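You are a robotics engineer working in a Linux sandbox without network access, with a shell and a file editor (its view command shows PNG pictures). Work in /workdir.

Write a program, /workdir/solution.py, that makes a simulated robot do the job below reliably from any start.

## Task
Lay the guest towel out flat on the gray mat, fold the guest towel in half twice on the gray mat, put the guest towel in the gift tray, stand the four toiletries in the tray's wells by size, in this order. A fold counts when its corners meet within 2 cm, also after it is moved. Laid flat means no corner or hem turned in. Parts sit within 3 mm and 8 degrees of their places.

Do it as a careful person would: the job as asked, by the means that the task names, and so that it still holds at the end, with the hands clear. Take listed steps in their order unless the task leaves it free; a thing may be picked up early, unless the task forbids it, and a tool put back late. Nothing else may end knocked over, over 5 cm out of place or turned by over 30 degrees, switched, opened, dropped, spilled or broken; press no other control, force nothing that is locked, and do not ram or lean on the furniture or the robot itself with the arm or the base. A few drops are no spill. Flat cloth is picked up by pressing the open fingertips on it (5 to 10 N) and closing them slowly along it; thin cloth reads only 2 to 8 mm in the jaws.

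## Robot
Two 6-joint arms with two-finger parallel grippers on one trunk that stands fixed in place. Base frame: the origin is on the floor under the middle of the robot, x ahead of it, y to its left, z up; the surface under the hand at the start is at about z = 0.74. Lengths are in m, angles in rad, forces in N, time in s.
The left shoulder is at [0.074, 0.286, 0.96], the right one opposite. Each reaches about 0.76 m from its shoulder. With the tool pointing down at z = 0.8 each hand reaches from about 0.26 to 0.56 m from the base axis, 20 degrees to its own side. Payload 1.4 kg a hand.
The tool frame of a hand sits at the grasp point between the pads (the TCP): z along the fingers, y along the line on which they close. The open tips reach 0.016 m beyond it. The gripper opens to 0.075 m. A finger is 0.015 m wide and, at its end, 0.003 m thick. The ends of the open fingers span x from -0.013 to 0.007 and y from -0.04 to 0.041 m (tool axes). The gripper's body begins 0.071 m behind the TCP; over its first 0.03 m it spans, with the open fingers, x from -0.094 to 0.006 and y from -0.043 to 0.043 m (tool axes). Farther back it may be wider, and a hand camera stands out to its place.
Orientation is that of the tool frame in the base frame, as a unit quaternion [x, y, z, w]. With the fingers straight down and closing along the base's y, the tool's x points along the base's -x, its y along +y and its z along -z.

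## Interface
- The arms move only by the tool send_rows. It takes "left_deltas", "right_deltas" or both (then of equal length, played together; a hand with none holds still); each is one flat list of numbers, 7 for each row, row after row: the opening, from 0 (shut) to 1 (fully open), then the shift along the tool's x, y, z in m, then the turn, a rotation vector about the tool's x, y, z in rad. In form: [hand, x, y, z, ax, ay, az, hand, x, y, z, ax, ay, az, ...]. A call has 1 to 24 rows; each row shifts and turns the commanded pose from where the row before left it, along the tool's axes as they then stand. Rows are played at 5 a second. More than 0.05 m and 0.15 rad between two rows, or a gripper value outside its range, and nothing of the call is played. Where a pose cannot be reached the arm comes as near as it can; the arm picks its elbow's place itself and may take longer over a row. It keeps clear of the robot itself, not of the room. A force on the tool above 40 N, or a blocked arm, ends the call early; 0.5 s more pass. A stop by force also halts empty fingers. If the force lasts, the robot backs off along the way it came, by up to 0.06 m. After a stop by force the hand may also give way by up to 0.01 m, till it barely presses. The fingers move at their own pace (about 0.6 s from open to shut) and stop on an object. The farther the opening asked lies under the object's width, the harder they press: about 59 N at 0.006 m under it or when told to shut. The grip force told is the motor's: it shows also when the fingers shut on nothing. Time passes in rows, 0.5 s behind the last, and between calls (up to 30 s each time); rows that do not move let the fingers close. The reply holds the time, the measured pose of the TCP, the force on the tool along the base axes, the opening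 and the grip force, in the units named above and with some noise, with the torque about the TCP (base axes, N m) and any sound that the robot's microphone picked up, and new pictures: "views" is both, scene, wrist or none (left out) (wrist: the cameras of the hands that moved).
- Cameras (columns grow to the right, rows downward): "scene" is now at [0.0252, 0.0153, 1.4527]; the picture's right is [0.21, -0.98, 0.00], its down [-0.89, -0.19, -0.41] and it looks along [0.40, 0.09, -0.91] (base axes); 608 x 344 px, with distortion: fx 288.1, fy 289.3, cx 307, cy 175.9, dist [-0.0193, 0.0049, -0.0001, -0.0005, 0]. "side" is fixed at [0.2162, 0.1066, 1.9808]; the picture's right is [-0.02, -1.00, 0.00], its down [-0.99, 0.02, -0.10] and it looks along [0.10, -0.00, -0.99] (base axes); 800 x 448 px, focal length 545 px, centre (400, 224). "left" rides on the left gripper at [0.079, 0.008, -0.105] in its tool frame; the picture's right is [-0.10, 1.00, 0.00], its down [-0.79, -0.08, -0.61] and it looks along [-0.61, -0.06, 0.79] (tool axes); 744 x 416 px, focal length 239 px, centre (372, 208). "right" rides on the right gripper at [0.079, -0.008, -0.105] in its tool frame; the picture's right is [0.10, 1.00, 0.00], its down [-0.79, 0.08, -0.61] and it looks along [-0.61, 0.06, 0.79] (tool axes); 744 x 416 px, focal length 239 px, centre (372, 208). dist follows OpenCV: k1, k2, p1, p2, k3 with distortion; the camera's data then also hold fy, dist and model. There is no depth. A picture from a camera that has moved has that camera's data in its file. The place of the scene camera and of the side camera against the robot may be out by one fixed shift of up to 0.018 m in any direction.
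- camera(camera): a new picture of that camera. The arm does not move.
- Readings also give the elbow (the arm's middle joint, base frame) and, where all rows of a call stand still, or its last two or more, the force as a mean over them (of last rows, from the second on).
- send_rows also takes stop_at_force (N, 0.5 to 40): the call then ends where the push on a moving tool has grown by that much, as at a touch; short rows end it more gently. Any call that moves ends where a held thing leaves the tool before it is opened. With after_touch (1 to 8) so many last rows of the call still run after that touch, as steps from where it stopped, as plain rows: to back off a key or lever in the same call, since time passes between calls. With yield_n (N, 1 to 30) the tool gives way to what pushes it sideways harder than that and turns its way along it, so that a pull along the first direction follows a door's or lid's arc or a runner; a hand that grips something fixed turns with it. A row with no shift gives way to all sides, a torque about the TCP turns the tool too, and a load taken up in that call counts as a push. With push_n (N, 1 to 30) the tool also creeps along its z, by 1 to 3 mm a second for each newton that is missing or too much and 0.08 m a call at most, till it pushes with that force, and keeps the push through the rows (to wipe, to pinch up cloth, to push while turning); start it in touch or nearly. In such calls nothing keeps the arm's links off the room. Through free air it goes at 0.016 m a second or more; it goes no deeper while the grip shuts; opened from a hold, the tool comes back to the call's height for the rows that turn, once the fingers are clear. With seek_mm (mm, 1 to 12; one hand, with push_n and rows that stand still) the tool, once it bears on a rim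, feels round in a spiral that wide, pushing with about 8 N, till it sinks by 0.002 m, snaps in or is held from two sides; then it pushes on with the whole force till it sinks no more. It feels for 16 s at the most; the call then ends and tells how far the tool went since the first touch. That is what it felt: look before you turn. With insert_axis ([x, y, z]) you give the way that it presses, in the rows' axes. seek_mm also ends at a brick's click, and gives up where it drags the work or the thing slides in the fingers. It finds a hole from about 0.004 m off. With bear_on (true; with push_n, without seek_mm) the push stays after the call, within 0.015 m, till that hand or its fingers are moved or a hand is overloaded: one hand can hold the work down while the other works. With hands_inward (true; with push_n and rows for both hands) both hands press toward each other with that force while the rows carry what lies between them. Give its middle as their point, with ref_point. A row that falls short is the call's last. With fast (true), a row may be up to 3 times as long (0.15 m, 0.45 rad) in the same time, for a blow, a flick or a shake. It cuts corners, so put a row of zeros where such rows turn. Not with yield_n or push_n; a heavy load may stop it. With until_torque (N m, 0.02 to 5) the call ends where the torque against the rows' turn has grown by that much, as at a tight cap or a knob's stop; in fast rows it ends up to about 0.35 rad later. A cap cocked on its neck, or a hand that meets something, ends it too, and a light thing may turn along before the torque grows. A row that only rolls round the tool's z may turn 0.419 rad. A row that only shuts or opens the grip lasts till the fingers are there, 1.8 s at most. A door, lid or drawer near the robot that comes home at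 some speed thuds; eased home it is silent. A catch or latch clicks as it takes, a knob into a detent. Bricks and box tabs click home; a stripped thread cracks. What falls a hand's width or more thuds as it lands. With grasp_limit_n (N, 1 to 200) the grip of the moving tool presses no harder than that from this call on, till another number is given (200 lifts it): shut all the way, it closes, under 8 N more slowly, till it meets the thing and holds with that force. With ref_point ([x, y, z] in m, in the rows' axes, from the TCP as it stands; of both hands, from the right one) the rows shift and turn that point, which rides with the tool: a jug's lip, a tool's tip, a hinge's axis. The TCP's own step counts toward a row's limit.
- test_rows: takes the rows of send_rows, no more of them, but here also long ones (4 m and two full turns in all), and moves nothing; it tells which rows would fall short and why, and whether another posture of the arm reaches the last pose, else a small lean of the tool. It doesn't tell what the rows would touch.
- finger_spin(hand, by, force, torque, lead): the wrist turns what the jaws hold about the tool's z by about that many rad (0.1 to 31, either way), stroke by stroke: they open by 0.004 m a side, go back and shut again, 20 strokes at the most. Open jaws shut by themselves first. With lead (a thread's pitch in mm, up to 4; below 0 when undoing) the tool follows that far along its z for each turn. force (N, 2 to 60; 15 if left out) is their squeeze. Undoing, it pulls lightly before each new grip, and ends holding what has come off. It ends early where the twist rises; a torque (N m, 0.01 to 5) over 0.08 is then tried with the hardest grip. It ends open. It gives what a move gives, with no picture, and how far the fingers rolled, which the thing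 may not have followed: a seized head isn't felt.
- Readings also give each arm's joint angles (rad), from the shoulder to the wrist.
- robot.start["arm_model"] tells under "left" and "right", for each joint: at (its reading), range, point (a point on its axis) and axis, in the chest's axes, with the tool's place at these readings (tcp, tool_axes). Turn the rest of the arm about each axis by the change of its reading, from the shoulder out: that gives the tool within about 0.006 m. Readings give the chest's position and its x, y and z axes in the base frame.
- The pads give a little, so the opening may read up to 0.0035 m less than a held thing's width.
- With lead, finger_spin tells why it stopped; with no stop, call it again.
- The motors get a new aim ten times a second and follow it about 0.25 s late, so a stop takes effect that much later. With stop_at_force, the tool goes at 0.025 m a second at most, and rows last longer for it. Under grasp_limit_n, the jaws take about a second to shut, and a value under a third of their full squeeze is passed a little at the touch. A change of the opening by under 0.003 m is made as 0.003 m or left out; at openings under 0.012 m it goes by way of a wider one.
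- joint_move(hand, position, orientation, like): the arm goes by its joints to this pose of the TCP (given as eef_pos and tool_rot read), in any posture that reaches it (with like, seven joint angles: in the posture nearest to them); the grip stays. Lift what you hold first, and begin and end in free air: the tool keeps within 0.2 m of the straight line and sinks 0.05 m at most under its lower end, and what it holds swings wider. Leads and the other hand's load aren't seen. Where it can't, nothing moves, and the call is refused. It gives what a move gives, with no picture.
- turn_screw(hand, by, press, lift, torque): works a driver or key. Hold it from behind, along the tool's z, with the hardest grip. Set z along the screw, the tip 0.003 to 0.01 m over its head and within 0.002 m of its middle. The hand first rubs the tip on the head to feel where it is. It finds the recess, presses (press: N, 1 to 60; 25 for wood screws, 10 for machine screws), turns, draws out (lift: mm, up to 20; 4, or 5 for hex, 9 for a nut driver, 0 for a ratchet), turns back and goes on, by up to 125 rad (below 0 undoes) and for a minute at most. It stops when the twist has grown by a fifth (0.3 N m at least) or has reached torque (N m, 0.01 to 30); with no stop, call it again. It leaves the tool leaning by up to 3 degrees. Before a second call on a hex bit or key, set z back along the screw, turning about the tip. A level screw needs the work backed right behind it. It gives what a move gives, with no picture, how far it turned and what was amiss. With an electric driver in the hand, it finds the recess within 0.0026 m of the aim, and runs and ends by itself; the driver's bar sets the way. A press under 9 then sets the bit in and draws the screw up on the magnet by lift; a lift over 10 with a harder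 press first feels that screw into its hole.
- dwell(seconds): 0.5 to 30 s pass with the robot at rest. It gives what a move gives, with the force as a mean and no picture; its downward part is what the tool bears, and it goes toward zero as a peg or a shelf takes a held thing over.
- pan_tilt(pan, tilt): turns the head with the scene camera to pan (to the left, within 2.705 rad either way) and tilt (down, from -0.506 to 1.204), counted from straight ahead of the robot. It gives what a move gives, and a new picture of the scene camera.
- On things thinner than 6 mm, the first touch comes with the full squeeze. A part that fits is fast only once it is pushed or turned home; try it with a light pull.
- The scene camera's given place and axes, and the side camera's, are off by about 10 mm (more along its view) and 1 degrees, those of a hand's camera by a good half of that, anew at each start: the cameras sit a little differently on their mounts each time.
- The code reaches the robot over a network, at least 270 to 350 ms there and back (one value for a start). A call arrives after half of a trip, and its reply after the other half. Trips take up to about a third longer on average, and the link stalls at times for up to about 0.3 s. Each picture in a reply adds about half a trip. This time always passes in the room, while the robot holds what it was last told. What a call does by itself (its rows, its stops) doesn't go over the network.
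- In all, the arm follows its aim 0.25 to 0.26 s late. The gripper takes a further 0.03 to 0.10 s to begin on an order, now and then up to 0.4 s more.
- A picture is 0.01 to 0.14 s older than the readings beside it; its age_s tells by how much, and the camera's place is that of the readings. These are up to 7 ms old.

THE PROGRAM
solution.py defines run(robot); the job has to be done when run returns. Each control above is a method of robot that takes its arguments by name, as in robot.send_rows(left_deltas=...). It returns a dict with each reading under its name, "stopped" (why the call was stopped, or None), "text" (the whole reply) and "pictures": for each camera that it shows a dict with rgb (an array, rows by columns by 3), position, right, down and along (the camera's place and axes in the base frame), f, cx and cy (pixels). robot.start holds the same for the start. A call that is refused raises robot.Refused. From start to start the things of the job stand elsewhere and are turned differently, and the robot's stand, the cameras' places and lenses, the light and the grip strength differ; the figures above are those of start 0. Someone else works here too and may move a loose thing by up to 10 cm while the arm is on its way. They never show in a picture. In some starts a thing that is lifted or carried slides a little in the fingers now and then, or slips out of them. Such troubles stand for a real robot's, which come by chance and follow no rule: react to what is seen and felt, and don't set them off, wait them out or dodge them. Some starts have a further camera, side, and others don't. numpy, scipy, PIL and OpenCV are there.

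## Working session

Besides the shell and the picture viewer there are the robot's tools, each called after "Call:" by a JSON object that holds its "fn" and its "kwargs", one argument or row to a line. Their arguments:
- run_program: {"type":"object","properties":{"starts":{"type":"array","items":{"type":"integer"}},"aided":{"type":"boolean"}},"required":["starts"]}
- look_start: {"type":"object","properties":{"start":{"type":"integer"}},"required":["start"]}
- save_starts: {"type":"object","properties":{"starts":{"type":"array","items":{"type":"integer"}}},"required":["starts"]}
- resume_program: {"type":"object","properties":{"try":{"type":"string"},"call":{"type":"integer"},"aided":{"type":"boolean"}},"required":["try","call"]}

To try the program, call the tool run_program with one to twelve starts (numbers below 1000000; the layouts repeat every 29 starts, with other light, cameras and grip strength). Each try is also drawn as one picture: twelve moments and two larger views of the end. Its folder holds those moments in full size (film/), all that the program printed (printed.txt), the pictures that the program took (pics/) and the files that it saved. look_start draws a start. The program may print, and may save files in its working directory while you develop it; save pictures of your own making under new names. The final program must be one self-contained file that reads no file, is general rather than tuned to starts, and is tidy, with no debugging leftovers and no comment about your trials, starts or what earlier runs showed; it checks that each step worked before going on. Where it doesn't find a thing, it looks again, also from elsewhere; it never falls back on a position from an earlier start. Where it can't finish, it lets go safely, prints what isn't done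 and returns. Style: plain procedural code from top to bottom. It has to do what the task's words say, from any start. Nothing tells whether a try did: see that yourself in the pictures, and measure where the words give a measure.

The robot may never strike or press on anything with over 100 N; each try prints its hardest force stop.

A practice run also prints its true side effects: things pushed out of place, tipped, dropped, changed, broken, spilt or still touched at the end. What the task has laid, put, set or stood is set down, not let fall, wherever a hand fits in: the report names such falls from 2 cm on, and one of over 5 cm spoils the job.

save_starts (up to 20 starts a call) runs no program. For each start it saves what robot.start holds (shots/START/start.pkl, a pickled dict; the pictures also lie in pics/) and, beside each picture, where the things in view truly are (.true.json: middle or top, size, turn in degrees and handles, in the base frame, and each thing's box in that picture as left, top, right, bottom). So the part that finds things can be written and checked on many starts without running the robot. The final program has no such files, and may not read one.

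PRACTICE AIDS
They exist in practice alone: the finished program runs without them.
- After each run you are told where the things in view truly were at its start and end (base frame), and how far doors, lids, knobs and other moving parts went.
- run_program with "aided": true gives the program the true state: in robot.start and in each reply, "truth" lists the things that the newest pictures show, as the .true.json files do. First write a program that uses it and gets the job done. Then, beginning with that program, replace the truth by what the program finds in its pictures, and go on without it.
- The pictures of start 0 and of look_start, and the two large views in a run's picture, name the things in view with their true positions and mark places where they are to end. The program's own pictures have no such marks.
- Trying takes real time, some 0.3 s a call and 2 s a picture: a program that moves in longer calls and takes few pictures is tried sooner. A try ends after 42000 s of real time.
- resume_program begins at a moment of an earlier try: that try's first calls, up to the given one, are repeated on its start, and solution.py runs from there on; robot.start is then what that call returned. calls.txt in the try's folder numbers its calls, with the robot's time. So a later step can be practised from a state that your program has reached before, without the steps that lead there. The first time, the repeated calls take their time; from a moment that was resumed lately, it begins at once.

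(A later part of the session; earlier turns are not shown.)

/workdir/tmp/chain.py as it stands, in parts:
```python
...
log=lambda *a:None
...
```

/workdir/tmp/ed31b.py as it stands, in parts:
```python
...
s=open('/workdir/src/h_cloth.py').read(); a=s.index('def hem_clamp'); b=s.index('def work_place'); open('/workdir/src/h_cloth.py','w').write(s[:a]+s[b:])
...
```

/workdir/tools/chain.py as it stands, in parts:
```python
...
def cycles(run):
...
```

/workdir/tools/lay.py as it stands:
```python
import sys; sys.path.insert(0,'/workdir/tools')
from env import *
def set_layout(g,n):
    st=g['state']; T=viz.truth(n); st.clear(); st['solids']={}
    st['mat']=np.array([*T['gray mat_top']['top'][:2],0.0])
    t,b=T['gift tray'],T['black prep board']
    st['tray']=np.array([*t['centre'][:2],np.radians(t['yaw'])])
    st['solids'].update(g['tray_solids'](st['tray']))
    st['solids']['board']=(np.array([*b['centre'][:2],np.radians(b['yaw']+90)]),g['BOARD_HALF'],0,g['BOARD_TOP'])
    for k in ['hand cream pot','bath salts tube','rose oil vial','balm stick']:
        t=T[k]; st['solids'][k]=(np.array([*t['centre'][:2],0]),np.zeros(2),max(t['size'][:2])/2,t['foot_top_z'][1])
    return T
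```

```bash
cd /workdir && sed -n 290,644p src/h_cloth.py
```

```text
def fetch(rim):
    """Take the towel by a ridge in its middle, lift it clear of everything and hold it over the work place."""
    spots, depth = depths(rim)
    walls, options = clearance(at(spots, FLOOR + 0.009)), []
    unfit = 2 * (walls < 0.009) * (0.04 - walls) - np.minimum(depth, 0.035) + 0.1 * length(spots - rim.mean(0))
    for spot in spots[np.argsort(unfit)[:6]]:
        for hand in HANDS:
            for inward in ray(bearing(hand, spot) + np.array([0.5, 0.25, 0.75]) * np.pi):
                grip = nip(spot - inward * 0.025, inward, 1, 0.05, ground(spot))
                options.append((fit_turn(hand, grip) + length(spot - arm_base(hand)) + DICE.random(), hand, grip))
    _, hand, grip = min(options, key=lambda option: option[0])
    log("fetch", hand, grip["spot"])
    if take({hand: grip}, rim) and grip_width(hand) < 0.024:
        top, yaw = from_frame([0.14, -0.06], state["place"]), aimed_angles(hand)[0]
        stops = (grip["spot"], 0.08), (grip["spot"], 0.25), (0.8 * grip["spot"] + 0.2 * top, 0.38), (top, 0.38)
        carry({hand: [(at(xy, MAT_TOP + z), (yaw, 0.0, 3.2 * max(z - 0.11, 0))) for xy, z in stops]}, 0.03)


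def corner_clamp(tip, onward, side, inset=INSET, depth=DEPTH):
    """A grip on the hem that runs on from a tip, or on the one that runs back from it."""
    along = tip["on"] if onward else tip["back"]
    grip = clamp(tip["at"] + along * inset, left_of(along) * (1 if onward else -1), side, depth, play=0.45)
    return {**grip, "inset": inset, "corner": tip["at"], "onward": onward}


def free_corner(rim, shown, place, pull, chance):
    """A grip for the left hand on what looks most like a free corner; chance varies the choice.

    A pull above zero favours corners near a place, one below zero those far from it."""
    options = []
    for tip in tips(rim, shown):
        looks = 0.8 * abs(tip["angle"] - 1.57) + pull * length(tip["at"] - place) - 2 * (pull > 0) + 3 * tip["at"][0] + chance * DICE.random()
        for side in (1, -1):
            grip = corner_clamp(tip, False, side)
            options.append((looks + 0.3 * fit_turn("left", grip) + 0.3 * (side > 0), grip))
    cost, grip = min(options, key=lambda option: option[0], default=(np.inf, None))
    return grip if cost < 1.5 + chance else None


def anchor_for(middle):
    """Where a swung corner is best put down: well away from the heap, on its near right, and handy for the right hand."""
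    place = state["place"]
    spots = from_frame(plan_grid(0.015, (0.0, -LONG / 2 - 0.06), (0.11, 0.0)).reshape(-1, 2), place)
    far, room = length(spots - middle), room_around(spots)
    cost = 6 * np.abs(spots[:, 0] - middle[0] + 0.09) + 30 * np.maximum(0.295 - far, 0) + 1.5 * np.maximum(far - 0.32, 0)
    cost += 15 * np.maximum(0.045 - room, 0) + 10 * (room < 0.025) + 6 * np.maximum(length(spots - arm_base("right")) - 0.54, 0)
    best = np.argsort(cost)[:8]
    cost = cost[best] + [0.6 * fit_turn("right", clamp(spot + [0.0, INSET], ray(place[2]), -1)) for spot in spots[best]]
    return np.append(spots[best[cost.argmin()]], place[2] + 0.2)


def swing(grip, middle, low):
    """Open the heap by the held corner, which ends within the right hand's reach; returns where, or None.

    Low, the corner peels the heap open over its far side; otherwise the towel is hung up and trailed out."""
    top = from_frame([0.13, LONG / 2 + 0.07], state["place"])
    anchor = anchor_for(middle if low else top)
    end = landing(from_frame([INSET, 0.0], anchor), left_of(ray(anchor[2])), -grip["side"] if low else 1, play=0.9)
    fit_turn("left", end)
    log("anchor", anchor, anchor[:2] - middle, end["turn"])
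    start, first, last = aimed_tip("left")[:2], aimed_angles("left")[0], unwound("left", end["spot"], end["turn"])[0]
    if low:
        out, over = middle[0] + 0.09, min(anchor[1], middle[1] - 0.28)
        stops = [((start + [out, start[1] - 0.03]) / 2, 0.075), ([out, start[1] - 0.04], 0.1), ([out - 0.01, (start[1] + over) / 2 - 0.03], 0.1),
                 ([out - 0.04, over], 0.1), (from_frame([0.05, -0.005], anchor), 0.08)]
        yaws = np.linspace(first, last, 6)
    else:
        stops = [(start + (top - start) * run, z) for run, z in ((0.2, 0.14), (0.5, 0.26), (0.8, 0.37))] + [(top, 0.46)] * 6
        stops += [(top + (end["spot"] - top) * run, z) for run, z in ((0.06, 0.405), (0.26, 0.305), (0.55, 0.18), (0.85, 0.07))]
        yaws = [first, (first + bearing("left", start)) / 2] + [bearing("left", xy) for xy, _ in stops[1:-1]] + [last]
    track = [(at(xy, CLOTH_TOP + z), (yaw, 0.0, 3.2 * max(z - 0.11, 0))) for (xy, z), yaw in zip([(start, 0.035)] + stops, yaws)]
    if not carry({"left": track + [hover(end, 0.01, 0.025, 0.2)]}, 0.03):
        return None
    move({"left": [clamp_step(end, 0.0, UP * 0.012, 3)]})
    set_down({"left": end})
    return anchor[:2]


def hem_pairs(rim, shown, corner):
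    """Pairs of the rim's tips, in the rim's order, each with a doubt that they end a long hem.

    Where a corner is known to lie, its hems may still be gathered into pleats."""
    found, pairs = tips(rim, shown), []

    def run(a, b):
        return (b["index"] - a["index"]) % len(rim) * 0.002

    def short_hem(a, b):
        square = max(a["angle"], b["angle"]) < 1.95
        return square and 0.2 < length(b["at"] - a["at"]) < SHORT + 0.01 and 0.225 < run(a, b) < SHORT + 0.028 and bow(rim, a["at"], b["at"]) < 0.03
    for a in found:
        for b in found:
            chord = b["at"] - a["at"]
            known = corner is not None and min(length(tip["at"] - corner) for tip in (a, b)) < 0.07
            if 0.13 < length(chord) < LONG + 0.07 and run(a, b) < 0.5 and (known or not short_hem(a, b)):
                beside = any(short_hem(c, a) or short_hem(b, c) for c in found)
                doubt = 4 * sum(max(tip["angle"] - 1.85, 0) for tip in (a, b)) - 0.7 * beside + (-0.5 if known else 0.9 * (corner is not None))
                doubt += (3 if known else 6 if beside else 20) * max(0.3 - run(a, b), 0)
                doubt += 12 * max(run(a, b) - 0.41, 0) + 15 * max(length(chord) - LONG, 0)
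                doubt += 4 * (1 - max(a["on"] @ unit(chord), -b["back"] @ unit(chord)))
                doubt += sum(4 * max(2.1 - c["angle"], 0) for c in found if 0 < run(a, c) < run(a, b))
                bulge = ((a["at"] - np.roll(rim, -a["index"], 0)[:int(run(a, b) / 0.002)]) @ left_of(unit(chord))).max()
                pairs.append((doubt + 25 * max(bulge - 0.05, 0), a, b))
    return pairs


def diagonals(rim, shown, corner):
    """Like hem_pairs, for the ends of a towel that has been trailed out by a corner. Spread by these, it shows its other corners."""
    ends = sorted(tips(rim, shown), key=lambda tip: length(tip["at"] - corner))
    if len(ends) < 2 or length(ends[0]["at"] - corner) > 0.07 or length(ends[0]["at"] - ends[-1]["at"]) < 0.345:
        return []
    return [(-0.4 * ramp(length(a["at"] - b["at"]), 0.36, 0.41), a, b) for a, b in ((ends[0], ends[-1]), (ends[-1], ends[0]))]


def upper_hem(rim, shown):
    """Like hem_pairs, for a towel that lies folded on a diagonal: the long hem of its upper layer, which crosses the lower one."""
    ends = sorted(tips(rim, shown), key=lambda tip: tip["at"][1])
    if len(ends) < 3 or length(ends[-1]["at"] - ends[0]["at"]) < 0.385 or area(rim) > 0.68 * LONG * SHORT:
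        return []
    right, left, options = ends[0], ends[-1], [(0.017, [])]
    for tip in ends[1:-1]:
        if (right["at"] - tip["at"]) @ left_of(unit(left["at"] - right["at"])) > 0.1:
            for beside, end, pair in ((left, right, (-1.0, right, tip)), (right, left, (-1.0, tip, left))):
                if 0.19 < length(tip["at"] - beside["at"]) < 0.3 < length(tip["at"] - end["at"]) < 0.41:
                    options.append((line_strength(state["view"], rim, tip["at"], end["at"]) + 0.005 * (end is left), [pair]))
    log("upper", [(round(float(s), 3), true_pair(p[0][1]["at"], p[0][2]["at"])) for s, p in options[1:]])
    return max(options, key=lambda option: option[0])[1]


def awaited_hem(rim, shown, ends):
    """Like hem_pairs, for a hem whose ends have been pushed to about these places."""
    near = [[tip for tip in tips(rim, shown) if length(tip["at"] - end) < 0.055] for end in ends]
    return [(-1.0, *(min(found, key=lambda tip: tip["angle"]) for found in near))] if near and all(near) else []


def lean_apart(grips):
    """Lean hands that work close together away from each other."""
    for hand, other in (HANDS, HANDS[::-1]):
        across = grips[other]["spot"] - grips[hand]["spot"]
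        grips[hand]["tilt"] = np.sign(across @ ray(grips[hand]["yaw"])) * np.clip((0.25 - length(across)) / 0.16, 0, 0.4)


def hem_grips(rim, a, b, near, inset, tucked):
    """Grips for both hands on the hem between two tips.

    What a straight hem lacks in length may be tucked in at one hand's end; that hand grips past the tuck, so that it falls open."""
    straight, tuck, grips = bow(rim, a["at"], b["at"]) < 0.025, LONG - length(a["at"] - b["at"]), {}
    for hand, tip in (("right", b if near else a), ("left", a if near else b)):
        past = straight and hand == tucked and 0.03 < tuck < 0.085
        wide = straight and tuck < (0.03 if tucked else 0.04) and (tip["angle"] < 1.62 or hand == "right")
        grips[hand] = corner_clamp(tip, tip is a, -1 if near else 1, min(tuck + 0.022, 0.085) if past else inset if wide else INSET)
        grips[hand]["tuck"] = tuck * past
    if any(grip["tuck"] for grip in grips.values()):
        lean_apart(grips)
    return grips


def could_grip(hand, grip, shift):
    spot = grip["spot"] + shift
    return 0.19 < length(spot - arm_base(hand)) < 0.66 and fit_turn(hand, {**grip, "spot": spot}) < 5


def shift_for(rim, grips):
    """A push that brings both grips within the hands' reach and room, or None: where, how far, and where the corners then lie.

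    It is made on the towel's leading side, so that the rest follows."""
    spots, depth = depths(rim)
    for shift in np.array([[0, 5], [0, -5], [-5, 0], [4, 0], [-4, 6], [-4, -6], [4, 6], [0, 10], [0, -10], [-9, 0], [-7, 9], [-7, -9]]) / 100:
        if room_around(rim + shift).min() > min(room_around(rim).min(), 0.03) - 0.002 and (rim + shift)[:, 0].min() > 0.2:
            if stays_up(rim, shift) and all(could_grip(h, grip, 0.8 * shift) for h, grip in grips.items()):
                lead, aside = in_frame(spots, np.append(rim.mean(0), heading(shift))).T
                fit = lead - 0.5 * np.abs(aside) + 4 * np.minimum(depth, 0.035) + 2 * np.minimum(room_around(spots + shift), 0.06)
                fit -= 2 * np.maximum(0.27 - spots[:, 0] - min(shift[0], 0), 0)
                return spots[fit.argmax()], shift, {h: grip["corner"] + 0.8 * shift for h, grip in grips.items()}
    return None


def pull_for(rim, grips):
    """Like shift_for, for a far corner beyond the right hand's reach: it alone is pushed, and the cloth before it buckles."""
    grip, other = grips["right"], grips["left"]
    hem = unit(grip["corner"] - other["corner"])
    shifts = plan_grid(0.025, (-0.15, -0.1), (-0.04, 0.01)).reshape(-1, 2)
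    places = grip["corner"] + shifts
    free = (room_around(places) > 0.045) & (places[:, 0] > rim[:, 0].min() + 0.09) & stays_up(rim, shifts)
    for shift in shifts[free][np.argsort(length(shifts[free] * [1, 1.3]))]:
        drawn = hem * max(shift @ hem, 0)
        if could_grip("right", grip, 0.85 * shift) and could_grip("left", other, drawn):
            return grip["corner"] - 0.05 * hem - 0.028 * left_of(hem), shift, {"right": grip["corner"] + shift, "left": other["corner"] + drawn}
    return None


def long_hem(rim, pairs, far_doubt, inset, tucked, may_push):
    """Grips for both hands on the least doubtful pair of tips, or None, and the push that the towel needs for them, or None.

    A far doubt below zero doubts near hems. The right hand reaches a far corner more easily by its other hem."""
    pairs = [(doubt + max(far_doubt * np.sign(b["at"][1] - a["at"][1]), 0), a, b) for doubt, a, b in pairs]
    best = np.inf, None, None
    for doubt, a, b in sorted((pair for pair in pairs if pair[0] < max(1.5, far_doubt - 0.5)), key=lambda pair: pair[0])[:4]:
        run = unit(b["at"] - a["at"])[1]
        for near, other_hem in [(run < 0, False)] + [(run >= 0, False)] * int(abs(run) < 0.45) + [(False, True)] * int(run > 0.45):
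            price = doubt + 0.45 * other_hem
            if price >= best[0]:
                continue
            grips = hem_grips(rim, a, b, near, inset, None if other_hem else tucked)
            if other_hem:
                grips["right"] = {**corner_clamp(a, False, 1), "tuck": 0.0}
            cost = sum(fit_turn(h, grip) for h, grip in grips.items())
            log("pair", true_pair(a["at"], b["at"]), other_hem, round(doubt, 2), round(cost, 2), length(a["at"] - b["at"]), [g["inset"] for g in grips.values()], a["angle"], b["angle"])
            if cost < 11.2:
                best = price, grips, None
            elif may_push and price + 0.4 < best[0]:
                push = shift_for(rim, grips) or not near and pull_for(rim, grips)
                best = (price + 0.4, grips, push) if push else best
    return best[1:]


def take_anew(hand, grips):
    """Find a corner that has shifted in the hand's own picture, and grip it there."""
    grip = grips[hand]
    if not travel({hand: (at(grip["spot"], 0.82), grip["turn"] * [1, 0, 0] + [0, 0, grip["turn"][1]])}, JAW, "wrist"):
        return False
    rim, shown = outline(seen(hand), grip["corner"], 0.11, 0.002)
    near = [] if rim is None else [tip for tip in tips(rim, shown) if length(tip["at"] - grip["corner"]) < 0.06]
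    log("anew", hand, len(near))
    if near:
        grip.update(corner_clamp(min(near, key=lambda tip: tip["angle"]), grip["onward"], grip["side"], grip["inset"]), tilt=grip["tilt"])
    return bool(near) and take({hand: grip}, rim)


def take_both(grips, rim):
    """Grip a hem with both hands; where its ends lie close, the left one first draws its end out of the right one's way."""
    def taken(hands):
        return take({h: grips[h] for h in hands}, rim) or all(holding(h) or take_anew(h, grips) for h in hands)
    apart = grips["left"]["spot"] - grips["right"]["spot"]
    if length(apart) > 0.25 or any(grip["tuck"] for grip in grips.values()):
        return taken(HANDS)
    if not taken(["left"]):
        return False
    tip, angles = aimed_tip("left"), aimed_angles("left") * [1, 0, 1]
    aside = np.maximum(tip[:2] + unit(unit(apart) + [0, 1]) * (0.27 - length(apart)), [min(tip[0], state["place"][0]), -1])
    return carry({"left": [(tip + UP * 0.025, angles), (at(aside, 0.79), angles)]}, 0.03) and taken(["right"])


def spread(held):
    """With a long hem in both hands: hang the towel, draw the hem taut, and lay the towel down toward the robot."""
    place, hang, lifts = state["place"], SHORT - DEPTH, {}
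    sideways = {h: SIDE[h] * (LONG / 2 - grip["inset"] - grip["tuck"] - 0.001) for h, grip in held.items()}
    for hand, grip in held.items():
        start, first = aimed_tip(hand), aimed_angles(hand) * [1, 0, 1]
        top, wish = from_frame([0.1, sideways[hand] - SIDE[hand] * 0.018], place), np.array([place[2] + np.pi / 2, 0, first[2]])
        lifts[hand] = [(at(start[:2] + (top - start[:2]) * run - grip["inward"] * back, max(MAT_TOP + z, start[2])), first + (wish - first) * run)
                       for run, back, z in ((0.0, 0.01, 0.025), (0.4, 0.035, 0.07), (0.8, 0.02, 0.18), (1, 0.0, 0.29), (1, 0.0, 0.29))]
    if not carry(lifts, 0.035, DEV_SCENE):
        return False
    sideways = {h: sideways[h] - SIDE[h] * 0.018 for h in HANDS}
    for stage in range(7):
        if stage:
            sideways = {h: sideways[h] + (SIDE[h] * 0.009 if stage < 3 else 0.018 * (h == "left")) for h in HANDS}
            move({h: [air_step(h, at(from_frame([0.1, sideways[h]], place), lift[-1][0][2]), lift[-1][1], rows=2), step()]
                  for h, lift in lifts.items()})
        lacking = sideways["left"] - sideways["right"] - length(fingertip("left") - fingertip("right"))
        log("stretch", stage, lacking)
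        if lacking > (0.014 if stage < 2 else 0.008) or not all(holding(h) for h in HANDS):
            sideways = {h: sideways[h] - SIDE[h] * max(lacking / 2 - 0.003, 0) for h in HANDS}
            break
    tw("hung1")
    grips = {h: landing(from_frame([0.0, sideways[h]], place), ray(place[2]), -1) for h in HANDS}
    lean_apart(grips)
    for drag in (0.05, 0.035, 0.02, 0.005):
        costs = [steady_tilt(h, grip, lambda grip: laying(grip, hang, drag)) for h, grip in grips.items()]
        if max(costs) < 10:
            break
    log("spread", lacking, drag, costs, [g["turn"] for g in grips.values()])
    tracks = {h: laying(grip, hang, drag) for h, grip in grips.items()}
    if not carry({h: track[:1] * 4 + track[1:] for h, track in tracks.items()}, 0.028):
        return False
    poise(grips)
    set_down(grips)
    return True


def lay_flat(lies):
    """Open the towel out until it lies flat at the work place; returns its rim, or None.

    It lies "heaped" as at the start, "askew" after a fold that hasn't worked, "unhandy" for the first fold, or "anyhow"."""
    best, spreads, stalled, swings, pushes, misses, corner, awaited = 0.0, 0, 0, 0, 0, 0, None, []
    for attempt in range(45):
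        rim, shown = towel_outline()
        tw("look")
        uneven, opened, middle = unevenness(rim, shown, np.array([SHORT, LONG])), area(rim) / (LONG * SHORT), rim.mean(0)
        astray = np.abs(in_frame(middle, state["place"]) - [SHORT / 2, 0]).max()
        log("uneven", uneven, opened, lies, spreads, stalled, round(astray, 3))
        on_mat = box_distance(in_frame(rim, state["mat"]), MAT).max() < 0.002
        if uneven.max() < 1 and astray < 0.04 and on_mat and (attempt or lies != "unhandy"):
            return rim
        if spent() > 1:
            break
        if misses > 2 or (room_around(rim) < -0.005).mean() > 0.35:
            state["fetches"] += 1
            if state["fetches"] > 12:
                raise LookupError("the towel can't be picked up")
            fetch(rim)
            let_go()
            lies, misses, corner = "anyhow", 0, None
            continue
        if lies == "heaped" and not attempt:
            anchor = anchor_for(middle)[:2]
            crowded = max(0.3 - length(anchor - middle), 0) + max(0.055 - room_around(anchor), 0)
            if crowded > 0.02:
                slide(middle, ray(state["place"][2] + np.pi / 2) * min(crowded + 0.01, 0.09))
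                continue
        if opened > best + 0.03:
            best, stalled = opened, 0
        if spreads:
            far_doubt = -0.8 if stalled % 2 or opened < 0.66 and not stalled else 0.5
        else:
            far_doubt = 3.0 if lies == "heaped" and swings == 1 else 0.3
        pairs = hem_pairs(rim, shown, corner)
        if corner is not None and (lies != "heaped" or swings > 1):
            pairs = [(doubt + 20 * max(0.3 - length(a["at"] - b["at"]), 0), a, b) for doubt, a, b in pairs] + diagonals(rim, shown, corner)
        sure = awaited_hem(rim, shown, awaited) or (upper_hem(rim, shown) if spreads and stalled < 3 else [])
        promising = sure or opened > (0.31 if swings or lies == "anyhow" else 0.68) and stalled < 1 + 3 * ramp(best, 0.5, 0.9)
        tucked = (None, "right", "right", "left", "right", "left")[min(spreads, 4 + spreads % 2)]
        grips, push = long_hem(rim, sure or pairs, far_doubt, 0.045 + 0.02 * (stalled > 1), tucked, pushes < 2) if promising else (None, None)
        if push:
            spot, shift, ends = push
            log("push", spot, shift)
            slide(spot, shift)
            awaited = [ends[h] for h in (HANDS if grips["left"]["onward"] else HANDS[::-1])]
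            pushes, corner = pushes + 1, None if corner is None else corner + shift
            continue
        if grips:
            done = take_both(grips, rim) and spread(grips)
            best = 0.0 if done and corner is not None else best
            spreads, stalled, corner = spreads + done, stalled + 1, None if done or stalled else corner
            if not done and holding("left") and not holding("right") and aimed_tip("left")[2] > 0.82:
                log("LOST")
                open_hands(["right"])
                park(["right"])
                corner = swing(grips["left"], middle, False)
                best, spreads, swings = 0.0, 0, swings + 1
        else:
            if lies == "askew" and not swings:
                grip = free_corner(rim, shown, state["corners"], 14, 0.7 * misses)
            elif sure:
                grip = free_corner(rim, shown, max((tip["at"] for tip in sure[0][1:]), key=lambda place: place[0]), 14, 0.7 * misses)
            else:
                grip = free_corner(rim, shown, middle if corner is None else corner, -8, 0.7 * (attempt > 1))
            corner = swing(grip, middle, lies == "heaped" and not swings) if grip and take({"left": grip}, rim) else None
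            done = corner is not None
            best, spreads, swings = 0.0, 0, swings + done
        pushes, awaited, misses = 0, [], 0 if done else misses + 1
        if not done: log("MISS")
        let_go()
    return None
```

```bash
cd /workdir && cat src/dev.py src/x4.py; cat tools/chain.py | head -60; ls runs 2>/dev/null | tail -3; ls -d */ 
```

```text
# ---- DEV
import os, pickle, time as _time
np.set_printoptions(precision=4,suppress=True,linewidth=200)
def startno(): return int(os.getcwd().split('start')[-1].split('_')[0])
def log(*a):
    with open('log.txt','a') as f: print(f"[{state['reply']['time_s']:.0f}]" if state else '',*a,file=f)
class Spy:
    def __init__(s,robot):
        os.makedirs('pics',exist_ok=True); s.r=robot; s.start=robot.start; s.Refused=robot.Refused; s.seen=set(os.listdir('pics')); s.n=0; s.t0=_time.time(); s.truth=robot.start.get('truth'); s.known={}; s.note(s.truth)
        s.rec('start',{},robot.start,sorted(f for f in s.seen if f.endswith('png')))
    def note(s,t):
        for th in (t if isinstance(t,list) else t['things']) if t else []:
            if 'centre' in th: s.known[th['name']]=th
    def rec(s,name,kw,r,files):
        d={k:v for k,v in r.items() if k!='pictures'}
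        d['pictures']={c:{k:v for k,v in p.items() if k!='rgb'} for c,p in (r.get('pictures') or {}).items()}
        with open('trace.pkl','ab') as f: pickle.dump(dict(n=s.n,call=name,kw=kw,reply=d,files=files,real=_time.time()-s.t0,aim=dict(state.get('aim',{})),mount=dict(state.get('mount',{})),st={k:state.get(k) for k in ('error','head','cast','mat','mount','tray','solids','things')}),f)
    def __getattr__(s,name):
        fn=getattr(s.r,name)
        def call(**kw):
            r=fn(**kw); s.n+=1
            now=set(os.listdir('pics')); files=sorted(f for f in now-s.seen if f.endswith('png')); s.seen=now
            s.rec(name,kw,r,files)
            if r.get('truth'): s.truth=r['truth']; s.note(s.truth)
            hs=[h for h in HANDS if h+'_deltas' in kw]
            with open('log.txt','a') as f:
                print(f"  #{s.n} t={r.get('time_s')} real={_time.time()-s.t0:.0f} {name}",{k:(len(v)//7 if 'deltas' in k else v) for k,v in kw.items()},
                  *[f"{h[0]} {r[h+'_eef_pos']} F{r[h+'_ft_force']} w{r[h+'_grip_width']} g{r[h+'_finger_force']}" for h in hs if h+'_eef_pos' in r],(r.get('stopped') or '')[:90],['NOTE '+l[:170] for l in r['text'].split('\n') if 'out of reach' in l or 'leant' in l or 'sound' in l or 'thud' in l] or '',files,file=f)
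            return r
        return call
def true_thing(name): return state['robot'].known.get(name)
def tw(tag=''):
    T=true_thing('guest towel')
    if T is None: log(tag,'no towel'); return state.get('T')
    c=np.array(T['own_corners']); state['T']=c
    log(tag,'TOWEL',c.tolist(),'open',T['lies_open'],'top',T['top_z'],'edges',np.round(np.linalg.norm(c-np.roll(c,-1,0),axis=1),3),'diag',np.round(np.linalg.norm(c[:2]-c[2:],axis=1),3))
    return c
def truth_solids():
    t,b=true_thing('gift tray'),true_thing('black prep board')
    if t: state['tray']=np.array([*t['centre'][:2],np.radians(t['yaw'])]); state['solids'].update(tray_solids(state['tray']))
    state['solids']['board']=(np.array([*b['centre'][:2],np.radians(b['yaw']+90)]) if b else state['mat']+[-0.01,-0.28,0],BOARD_HALF,0,BOARD_TOP)
    for k in ['hand cream pot','bath salts tube','rose oil vial','balm stick']:
        t=true_thing(k)
        if t: state['solids'][k]=(np.array([*t['centre'][:2],0]),np.zeros(2),max(t['size'][:2])/2,t['foot_top_z'][1])
def next_job():
    import json,fcntl
    with open('/workdir/tmp/queue.json','r+') as f:
        fcntl.flock(f,fcntl.LOCK_EX); q=json.load(f); job=q.pop(0); f.seek(0); f.truncate(); json.dump(q,f)
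    return job
def restore(run):
    t=state['reply']['time_s']; tr=[]
    with open(f'/workdir/runs/{run}/trace.pkl','rb') as f:
        while True:
            try: tr.append(pickle.load(f))
            except EOFError: break
    k=min(range(len(tr)-1),key=lambda k:abs((tr[k]['reply'].get('time_s') or -9)-t))
    state.update({a:b for a,b in tr[k+1]['st'].items() if b is not None}); state['aim']=tr[k+1]['aim']
    state['sent']={h:reading_for(h,*state['aim'][h]) for h in HANDS}
    state['jaw']={h:(0.0 if grip_width(h)<0.015 else min(grip_width(h),JAW)) for h in HANDS}
    for e in tr[:k+1]: state['robot'].note(e['reply'].get('truth'))
    log('restored',run,tr[k]['n'],t,tr[k]['reply']['time_s'])
def play(legs,**k):
    return move({h:[l[h] for l in legs] for h in legs[0]},**k)
NAMES={'pot':'hand cream pot','tube':'bath salts tube','vial':'rose oil vial','balm':'balm stick'}
def off_truth(name,foot,axes):
    t=true_thing(NAMES[name])
    return 'no truth' if t is None else f"off {np.round((foot+axes[:,2]*TOILETRIES[name][4]/2-t['centre'])*1000,1)} tilt {np.degrees(np.arccos(min(axes[2,2],1))):.0f}/{t['tilt']}"
def truth_in_well(name):
    t,y=true_thing(NAMES[name]),true_thing('gift tray')
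    if t is None or y is None: return 'no truth'
    return f"TRUE {np.round((t['centre'][:2]-from_frame([WELL_LINE,WELLS[name][0]],np.array([*y['centre'][:2],np.radians(y['yaw'])])))*1000,1)} z {t['foot_top_z'][0]} tilt {t['tilt']}"
def true_pair(a,b):
    if state.get('T') is None: return '??'
    return ''.join('ABCD'[d.argmin()] if d.min()<0.02 else '-' for d in [length(state['T'][:,:2]-p) for p in (a,b)])
def dev_late(): return state['reply']['time_s']>state.get('late',1e9)

def grip_axes(yaw,cant,tilt):
    return turn(at(ray(yaw),0.0)*cant)@tool_axes(yaw)@turn([0.0,-tilt,0.0])
def best_tilt(hand,poses):
    best=-np.inf,0.0
    for tilt in sorted(np.arange(-0.9,0.91,0.05),key=abs):
        fit=0.0
        for tip,yaw,cant,jaw in poses:
            R=grip_axes(yaw,cant,tilt); p=tip-R[:,2]*TIP; pts=hand_points(hand,jaw)
            fit=min(fit,reach_margin(hand,p,R)/0.15-1,(clearance(p+pts@R.T)-np.minimum(0.008,(TIP-pts[:,2])*0.1)).min()/0.008)
        if fit>best[0]+0.02: best=fit,tilt
    log('tilt',best); return best[1]
def clamp(hand,edge_at,inward,yaw,tilt,h,depth=0.032,jaw=0.04,c1=0.45,push=3.0):
    def pose(j,up=0.0):
        c=min(np.arcsin(min(h/j,1)),c1)
        return at(edge_at+inward*(depth-j*np.cos(c)/2),MAT_TOP+h/2+0.007*abs(np.sin(tilt))+up),grip_axes(yaw,c*np.sign(inward@left_of(ray(yaw))),tilt)
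    tip,R=pose(jaw,0.05); travel({hand:(tip,R)},JAW,'wrist')
    tip,R=pose(jaw,0.012); move({hand:[tip_step(tip,R,jaw,3)]}); settle({hand:tip_step(tip,R)[:2]},0.002,1)
    move({hand:[step(rows=8)]},push_n=push,views='wrist')
    base=aimed_tip(hand)-pose(jaw)[0]; log('down',base); base[2]-=0.002
    path=[tip_step(pose(j)[0]+base,pose(j)[1],j) for j in np.arange(jaw,0.0125,-0.004)]
    move({hand:path},views='wrist'); log('closing',fingertip(hand)-pose(grip_width(hand))[0],yaw_and_lean(measured(hand)[1]))
    tip,R=pose(0.008)
    move({hand:[tip_step(tip+base+UP*0.0003*k,R,0.0) for k in range(4)]},views='wrist'); log('closed',fingertip(hand)-tip,yaw_and_lean(measured(hand)[1]))
def release(hand,away,jaw=0.02):
    R=state['aim'][hand][1]; a=aimed_tip(hand)
    move({hand:[tip_step(a+at(away*0.005,0),R,jaw),tip_step(a+at(away*0.01,0.002),R,rows=2),tip_step(a+at(away*0.035,0.015),R,rows=3),tip_step(a+at(away*0.04,0.06),R,rows=2)]},views='wrist')
def nip(hand,spot,yaw,tilt,jaw,push,z=0.748):
    R=grip_axes(yaw,0,tilt); travel({hand:(at(spot,z+0.06),R)},JAW,'wrist')
    tip=at(spot,z+0.018); move({hand:[tip_step(tip,R,jaw,3)]}); settle({hand:tip_step(tip,R)[:2]},0.002,2)
    move({hand:[step(rows=9)]},push_n=push,views='wrist'); log('down',fingertip(hand)-at(spot,MAT_TOP),yaw_and_lean(measured(hand)[1]))
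    move({hand:[step(jaw=0.0,rows=6)]},push_n=push,views='wrist'); log('closed',fingertip(hand)-at(spot,MAT_TOP),yaw_and_lean(measured(hand)[1]))
def lay(hand,end,d,L,floor,yaw,tilt,extra=0.045,c=0.5):
    sg=np.sign(-d@left_of(ray(yaw)))
    def pose(s,z,l): return air_step(hand,at(end+d*(s-L-extra),floor+z),*yaw_and_lean(grip_axes(yaw,sg*l,tilt)))
    move({hand:[pose(-0.01,L+0.035,0.15),step(rows=3)]},speed=0.04,views='both'); tw('hung')
    move({hand:[pose(0.03,L,0.25),pose(0.085,L-0.045,0.3)]},speed=0.02,views='both'); tw('touched')
    move({hand:[pose(L+extra-0.02,0.028,c),pose(L+extra,0.02,c)]},speed=0.025,views='both'); tw('laid')
def run(robot):
    robot=Spy(robot); begin(robot); job=next_job(); restore(job['run']); log(job); print(job)
    look('scene'); c=tw('start'); hand='left'; fake='fake' in os.getcwd()
    w=unit(c[0,:2]-c[3,:2]); u=-left_of(w); yaw=heading(u)
    by=(c[3]-c[2])[:2]; e=c[2,:2]-u*0.018
    tilt=best_tilt(hand,[(at(e,0.747),yaw,0.2,0.008),(at(e+by,0.78),yaw,0.55,0.02)])
    clamp(hand,e,w,yaw,tilt,0.002,0.026,0.036,0.2)
    a=fingertip(hand); R=state['aim'][hand][1]
    move({hand:[tip_step(a+UP*0.025,R,rows=2)]},views='wrist'); c1=tw('up'); b=at(e+w*0.024+(c1[3]-c[2])[:2],0.755)
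    move({hand:[tip_step(b+UP*0.015,R,rows=3),tip_step(b,grip_axes(yaw,0.55,tilt),rows=2)]},views='wrist'); tw('there')
    release(hand,-w*0.6); c=tw('adjusted')
    mid=c[:,:2].mean(0)-u*0.058; end=mid-w*0.1-u*0.03
    tilt=best_tilt(hand,[(at(mid,0.945),yaw,0,0.008),(at(end+w*0.21,0.94),yaw,0.15,0.008)])
    nip(hand,mid,yaw,tilt,0.06,8.0); a=fingertip(hand)[:2]
    move({hand:[tip_step(at(a,0.83),grip_axes(yaw,0,tilt))]},speed=0.025,views='both'); tw('half')
    move({hand:[tip_step(at(a,0.945),grip_axes(yaw,0,tilt))]},speed=0.03,views='both'); c=tw('lifted')
    if c[:,2].max()>0.85: return
    lay(hand,end,-w,0.162,MAT_TOP,yaw,tilt)
    release(hand,-w*0.5,0.045); c=tw('fold2')
    move({hand:[air_step(hand,at(end+w*0.03-u*0.0,0.87),-1.2,jaw=JAW),step(rows=2)]},speed=0.08,views='both'); c=tw('fold2b'); log(true_thing('guest towel'))
    if fake: c=np.array([at(end+w*0.16+u*0.06,0.75)]*4)
    m=end+w*((c[:,:2].mean(0)-end)@w-0.185)
    t=state['solids']['tray'][0]; centre=from_frame([-0.036,0],t); v=left_of(ray(t[2])); v=-v*np.sign(v@(centre-arm_base(hand)))
    y2=heading(v)+np.pi/2
    tilt=best_tilt(hand,[(at(m+w*0.04,0.75),yaw,0.45,0.008),(at(centre-v*0.11,0.93),y2,0.4,0.008),(at(centre+v*0.07,0.78),y2,0.5,0.04)])
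    clamp(hand,m,w,yaw,tilt,0.011,0.05,0.068,0.4)
    a=fingertip(hand)[:2]
    move({hand:[air_step(hand,at(a+w*s,z),*yaw_and_lean(grip_axes(yaw,l,tilt))) for s,z,l in((0.005,0.79,0.4),(0.04,0.85,0.3),(0.1,0.91,0.15),(0.12,0.95,0))]},speed=0.03,views='both'); c=tw('lifted')
    lay(hand,centre+v*0.065,v,0.14,FLOOR,y2,tilt,0.035)
    release(hand,v*0.5,0.045); tw('in')
    move({hand:[air_step(hand,at(centre+v*0.06-ray(y2)*0.04,0.88),-1.5,jaw=JAW),step(rows=2)]},speed=0.08,views='both'); c=tw('end'); print(c)
# true corner offsets (cm) per fold cycle. strip: top rel. bottom (al outward, ac outward) at L and R; packet: layers 2,3,4 rel. the bottom one
import re,glob,sys,numpy as np,pickle
def cycles(run):
  out=[]
  for d in sorted(glob.glob(f'/workdir/runs/{run}_start*')):
    try: L=[l for l in open(d+'/log.txt') if not l.startswith('  #')]
    except: continue
    cur=None; hd=None; last=None
    for l in L:
        m=re.match(r'\[(\d+)\] packet \[(.*?)\] \[(.*?)\]',l)
        if m: hd=float(m[2].split()[2]); half=np.array(m[3].split(),float)
        if '] FLAT' in l: cur=dict(start=d.split('start')[-1],run=run,t=int(l[1:l.index(']')]),strip=[],stacks=[],st={}); out.append(cur); continue
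        if cur is None: continue
        m=re.match(r'\[(\d+)\] (fold1|fold2|after \w+) TOWEL (\[\[.*?\]\]) open \S+ top (\S+)',l)
        if m and not cur.get('over'):
            c=np.array(eval(m[3]))*100; a=np.array([np.cos(hd),np.sin(hd)]); M=np.array([a,[-a[1],a[0]]]).T
            if m[2]=='fold1':
                if 'fold2' in cur['st']: cur['over']=1; continue
                y=np.argsort(c[:,1]); R=y[:2][np.argsort(c[y[:2],2])]; Lf=y[2:][np.argsort(c[y[2:],2])]
                if 'order' not in cur: cur['order']=[R[0],R[1],Lf[1],Lf[0]]
                c=c[cur['order']]; cur['R']=(c[1]-c[0])[:2]@M; cur['L']=(c[2]-c[3])[:2]@M*[-1,1]
            elif 'order' in cur:
                c=c[cur['order']]; k=m[2].replace('after ','')
                if k=='fold2' and k in cur['st']: k='again'
                if k in cur['st'] and k!='again': k+='2'
                cur['st'][k]=dict(o=(c[1:,:2]-c[0,:2])@M,z=c[:,2]-c[:,2].min(),span=np.linalg.norm(c[:,None,:2]-c[:,:2],axis=-1).max(),half=half,t=int(m[1]),c=c/100); last=k
        m=re.match(r'\[\d+\] STRIP (\S+) (\S+)',l)
        if m: cur['strip'].append((float(m[1]),float(m[2].replace('None','nan'))))
        m=re.match(r'\[\d+\] (FOLD|TRAY|CHANCE) ([\d.inf]+)',l)
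        if m and last in cur['st']: cur['st'][last]['meas']=float(m[2])*100
        m=re.match(r'\[\d+\] carry (\w+) (\S+)',l)
        if m and 'carry' not in cur: cur['carry']=m[1][0]+m[2]
        m=re.match(r'\[\d+\] hanging (\S+)',l)
        if m and 'hang' not in cur: cur['hang']=float(m[1])*1000
        if 'STATE askew' in l or 'STATE anyhow' in l: cur['over']=1
  return out
f=lambda v:' '.join('%+.1f'%x for x in np.ravel(v))
if __name__=='__main__':
  for run in sys.argv[1:]:
    for c in cycles(run):
        if 'R' not in c: continue
        print(c['start'],c['t'],'R',f(c['R']),'L',f(c['L']),'m',' '.join('%.0f/%.1f'%(w*1000,s*100) for w,s in c['strip']),c.get('carry',''),c.get('hang',''))
        for k,s in c['st'].items():
            if k in('fold2','stroke','slide','tray','nudge'): print('      %-6s al %s ac %s z%.1f span %.1f'%(k,f(s['o'][:,0]),f(s['o'][:,1]),s['z'].max(),s['span']),'m%.1f'%s['meas'] if 'meas' in s else '')
038_start5170
038_start5210
038_start5232
__pycache__/
pics/
runs/
shots/
sim/
src/
start0/
tmp/
tools/
```

```bash
cd /workdir && cat > tmp/carries.py <<'E'
import sys,re,glob,numpy as np; sys.path.insert(0,'tools')
from chain import cycles
f=lambda v:' '.join('%+.1f'%x for x in np.ravel(v))
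for run in sys.argv[1:]:
  for c in cycles(run):
    st=c['st']
    if 'tray' not in st: continue
    L=open(f"runs/{run}_start{c['start']}/log.txt").read().split('\n')
    n=0; rdy=None; info=[]
    for l in L:
        m=re.match(r'  #(\d+) t=([\d.]+)',l)
        if m: n=int(m[1]); t=float(m[2]); continue
        m=re.match(r'\[(\d+)\] (.*)',l)
        if not m or not c['t']<=int(m[1])<=st['tray']['t']: continue
        if m[2].startswith('STATE ready'): rdy=(n,int(m[1]))
        if m[2].startswith('carry'): info=[m[2]]
        if info and m[2].startswith(('drift','closed','slip')): info.append(m[2])
    pre=[st[k] for k in('fold2','stroke','slide','again') if k in st]; pre=max(pre,key=lambda s:s['t'] if s['t']<st['tray']['t'] else -1)
    d=st['tray']['o']-pre['o']
    v=[np.array(x.split(),float) for x in re.findall(r'\[(.*?)\]',info[0])]
    sp=np.array(re.findall(r'\[(.*?)\]',info[1])[-1].split(),float); o=sp-[.06,.3 if c['carry'][0]=='l' else -.3]
    ask=(v[0][0]-np.arctan2(o[1],o[0])+np.pi)%(2*np.pi)-np.pi
    w=info[0].split(']')[2].split()
    print(run,c['start'],int(c['start'])%29,rdy,c['carry'],'r%.2f ask%+.1f tilt%+.2f'%(np.hypot(*o),ask,v[0][1]),'| etilt%+.2f cant%.2f sl%s'%(v[1][1],float(w[0]),w[1]),'| w',c.get('hang'),'al',f(d[:,0]),'ac',f(d[:,1]),'z%.1f'%st['tray']['z'].max(),'span%.1f'%st['tray']['span'])
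E
python tmp/carries.py 035 036 038
```

```text
035 4178 2 (105, 266) l1 r0.36 ask+0.3 tilt+0.00 | etilt+0.00 cant0.75 sl0.75 | w 15.299999999999999 al +0.3 +0.3 +0.6 ac +1.1 +1.0 +1.8 z1.7 span1.9
035 4178 2 (270, 708) l1 r0.34 ask+0.3 tilt+0.00 | etilt+0.00 cant0.70 sl0.45 | w 16.8 al +1.0 +1.3 +3.4 ac -0.0 +0.1 +0.6 z2.6 span2.2
035 4210 5 (117, 290) l1 r0.32 ask+0.2 tilt+0.00 | etilt+0.00 cant0.75 sl0.75 | w 13.799999999999999 al +1.3 +0.9 +1.4 ac -0.5 +0.2 +0.8 z1.3 span2.2
035 4210 5 (297, 760) l1 r0.33 ask+0.3 tilt+0.00 | etilt+0.00 cant0.65 sl0.75 | w 17.7 al +0.9 +0.4 +0.1 ac +0.2 +0.1 +0.7 z2.2 span1.5
035 4301 9 (112, 276) l1 r0.30 ask+0.2 tilt+0.00 | etilt+0.00 cant0.70 sl1.1 | w 17.5 al +1.1 +0.6 +1.2 ac +0.1 +0.3 +0.5 z1.9 span1.4
035 4301 9 (277, 698) l1 r0.33 ask+0.2 tilt+0.00 | etilt+0.00 cant0.55 sl1.1 | w 12.4 al +1.4 +1.1 +1.7 ac +0.0 +0.1 +1.1 z1.3 span2.9
035 4332 11 (116, 293) l1 r0.38 ask+0.2 tilt+0.00 | etilt+0.00 cant0.65 sl1.1 | w 10.6 al +2.9 +3.2 +3.2 ac -0.4 +0.0 +0.3 z1.4 span2.1
035 4396 17 (113, 281) l1 r0.36 ask+0.3 tilt+0.00 | etilt+0.00 cant0.70 sl1.1 | w 16.6 al +0.4 +0.4 +1.1 ac -0.1 +0.0 +1.2 z1.8 span1.6
035 4427 19 (120, 299) l1 r0.35 ask+0.2 tilt+0.00 | etilt+0.00 cant0.65 sl0.75 | w 16.400000000000002 al +0.9 +0.5 +0.8 ac +0.6 +0.6 +1.2 z3.4 span1.2
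035 4459 22 (214, 522) l1 r0.33 ask+0.3 tilt+0.00 | etilt+0.00 cant0.75 sl0.45 | w 17.5 al +0.8 +0.3 +0.8 ac +0.3 +0.3 +1.2 z2.2 span1.7
035 4489 23 (108, 275) l1 r0.35 ask+0.3 tilt+0.00 | etilt+0.00 cant0.70 sl1.1 | w 16.2 al +0.5 +0.3 +1.1 ac +0.6 +0.7 +1.4 z1.9 span1.9
035 4489 23 (269, 700) l1 r0.31 ask+0.2 tilt+0.00 | etilt+0.00 cant0.55 sl0.45 | w 10.1 al +1.6 +1.6 +2.5 ac -0.1 -0.1 +0.8 z2.0 span2.5
035 4521 26 (109, 273) l1 r0.33 ask+0.3 tilt+0.00 | etilt+0.00 cant0.65 sl0.75 | w 11.9 al +1.9 +1.7 +1.8 ac +1.1 +0.7 +1.8 z1.5 span2.4
036 4524 0 (215, 536) l1 r0.33 ask+0.3 tilt+0.00 | etilt+0.00 cant0.75 sl0.75 | w 14.9 al +0.7 +0.8 +1.4 ac +0.1 +0.3 +0.5 z2.2 span1.2
036 4554 1 (281, 709) l1 r0.32 ask+0.2 tilt+0.00 | etilt+0.00 cant0.70 sl0.45 | w 18.4 al +1.1 +1.8 +2.7 ac +0.0 +0.1 +0.7 z3.5 span1.5
036 4585 3 (173, 438) l1 r0.32 ask+0.2 tilt+0.00 | etilt+0.00 cant0.70 sl0.75 | w 13.700000000000001 al +0.7 +0.5 +1.0 ac +0.3 +0.9 +1.5 z2.1 span1.1
036 4615 4 (599, 1536) l-1 r0.26 ask+1.4 tilt+0.00 | etilt+0.00 cant0.75 sl0.45 | w 13.4 al +1.1 +0.9 +0.8 ac +0.9 +1.2 +2.1 z3.6 span2.2
036 4682 13 (352, 891) l1 r0.31 ask+0.2 tilt+0.00 | etilt+0.00 cant0.70 sl1.1 | w 16.0 al +0.5 +0.6 +1.0 ac +0.4 +0.1 +0.9 z1.8 span1.1
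036 4713 15 (677, 1748) l1 r0.37 ask+0.1 tilt+0.00 | etilt+0.00 cant0.70 sl0.75 | w 14.6 al +0.8 +0.4 +1.1 ac +0.7 +0.7 +1.4 z1.3 span1.7
036 4809 24 (105, 255) l1 r0.33 ask+0.1 tilt+0.00 | etilt+0.00 cant0.70 sl1.1 | w 19.3 al +0.6 +0.5 +0.3 ac -0.2 +0.0 +0.4 z1.7 span1.4
036 4839 25 (226, 587) l-1 r0.26 ask+1.0 tilt+0.00 | etilt+0.00 cant0.75 sl0.45 | w 17.6 al +1.2 +1.1 +1.6 ac -0.0 +0.1 +0.5 z2.0 span1.2
038 4905 4 (684, 1730) l-1 r0.34 ask-0.3 tilt+0.00 | etilt+0.00 cant0.75 sl0.45 | w 19.0 al +0.4 +0.3 +0.4 ac +0.3 +0.3 +0.9 z2.9 span0.8
038 4940 10 (116, 286) l-1 r0.30 ask-0.0 tilt+0.00 | etilt+0.00 cant0.75 sl0.45 | w 19.8 al +0.9 +0.5 +1.2 ac +0.1 +0.1 +0.8 z2.4 span1.5
038 4940 10 (399, 992) l-1 r0.31 ask+0.0 tilt+0.00 | etilt+0.00 cant0.75 sl0.45 | w 16.299999999999997 al +0.8 +1.5 +2.3 ac +0.3 +0.5 +0.8 z3.8 span1.6
038 4940 10 (704, 1763) l-1 r0.30 ask+0.1 tilt+0.00 | etilt+0.00 cant0.75 sl0.45 | w 20.2 al +1.3 +1.5 +2.3 ac -0.0 +0.1 +0.3 z4.2 span1.8
038 4975 16 (348, 867) l-1 r0.34 ask-0.2 tilt+0.00 | etilt+0.00 cant0.75 sl0.45 | w 20.1 al +3.6 +3.6 +4.5 ac -0.4 -0.3 -0.1 z3.7 span4.1
038 4975 16 (606, 1517) l-1 r0.31 ask+0.3 tilt+0.00 | etilt+0.00 cant0.75 sl0.45 | w 18.4 al +2.3 +2.5 +3.5 ac +0.2 +0.1 +0.3 z3.5 span3.3
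038 5006 18 (114, 287) l-1 r0.30 ask-0.1 tilt+0.00 | etilt+0.00 cant0.75 sl0.45 | w 19.400000000000002 al +0.7 +0.6 +1.9 ac +0.6 +0.7 +0.8 z2.9 span1.5Traceback (most recent call last):
  File "/workdir/tmp/carries.py", line 21, in <module>
    sp=np.array(re.findall(r'\[(.*?)\]',info[1])[-1].split(),float); o=sp-[.06,.3 if c['carry'][0]=='l' else -.3]
                                        ~~~~^^^
IndexError: list index out of range
```

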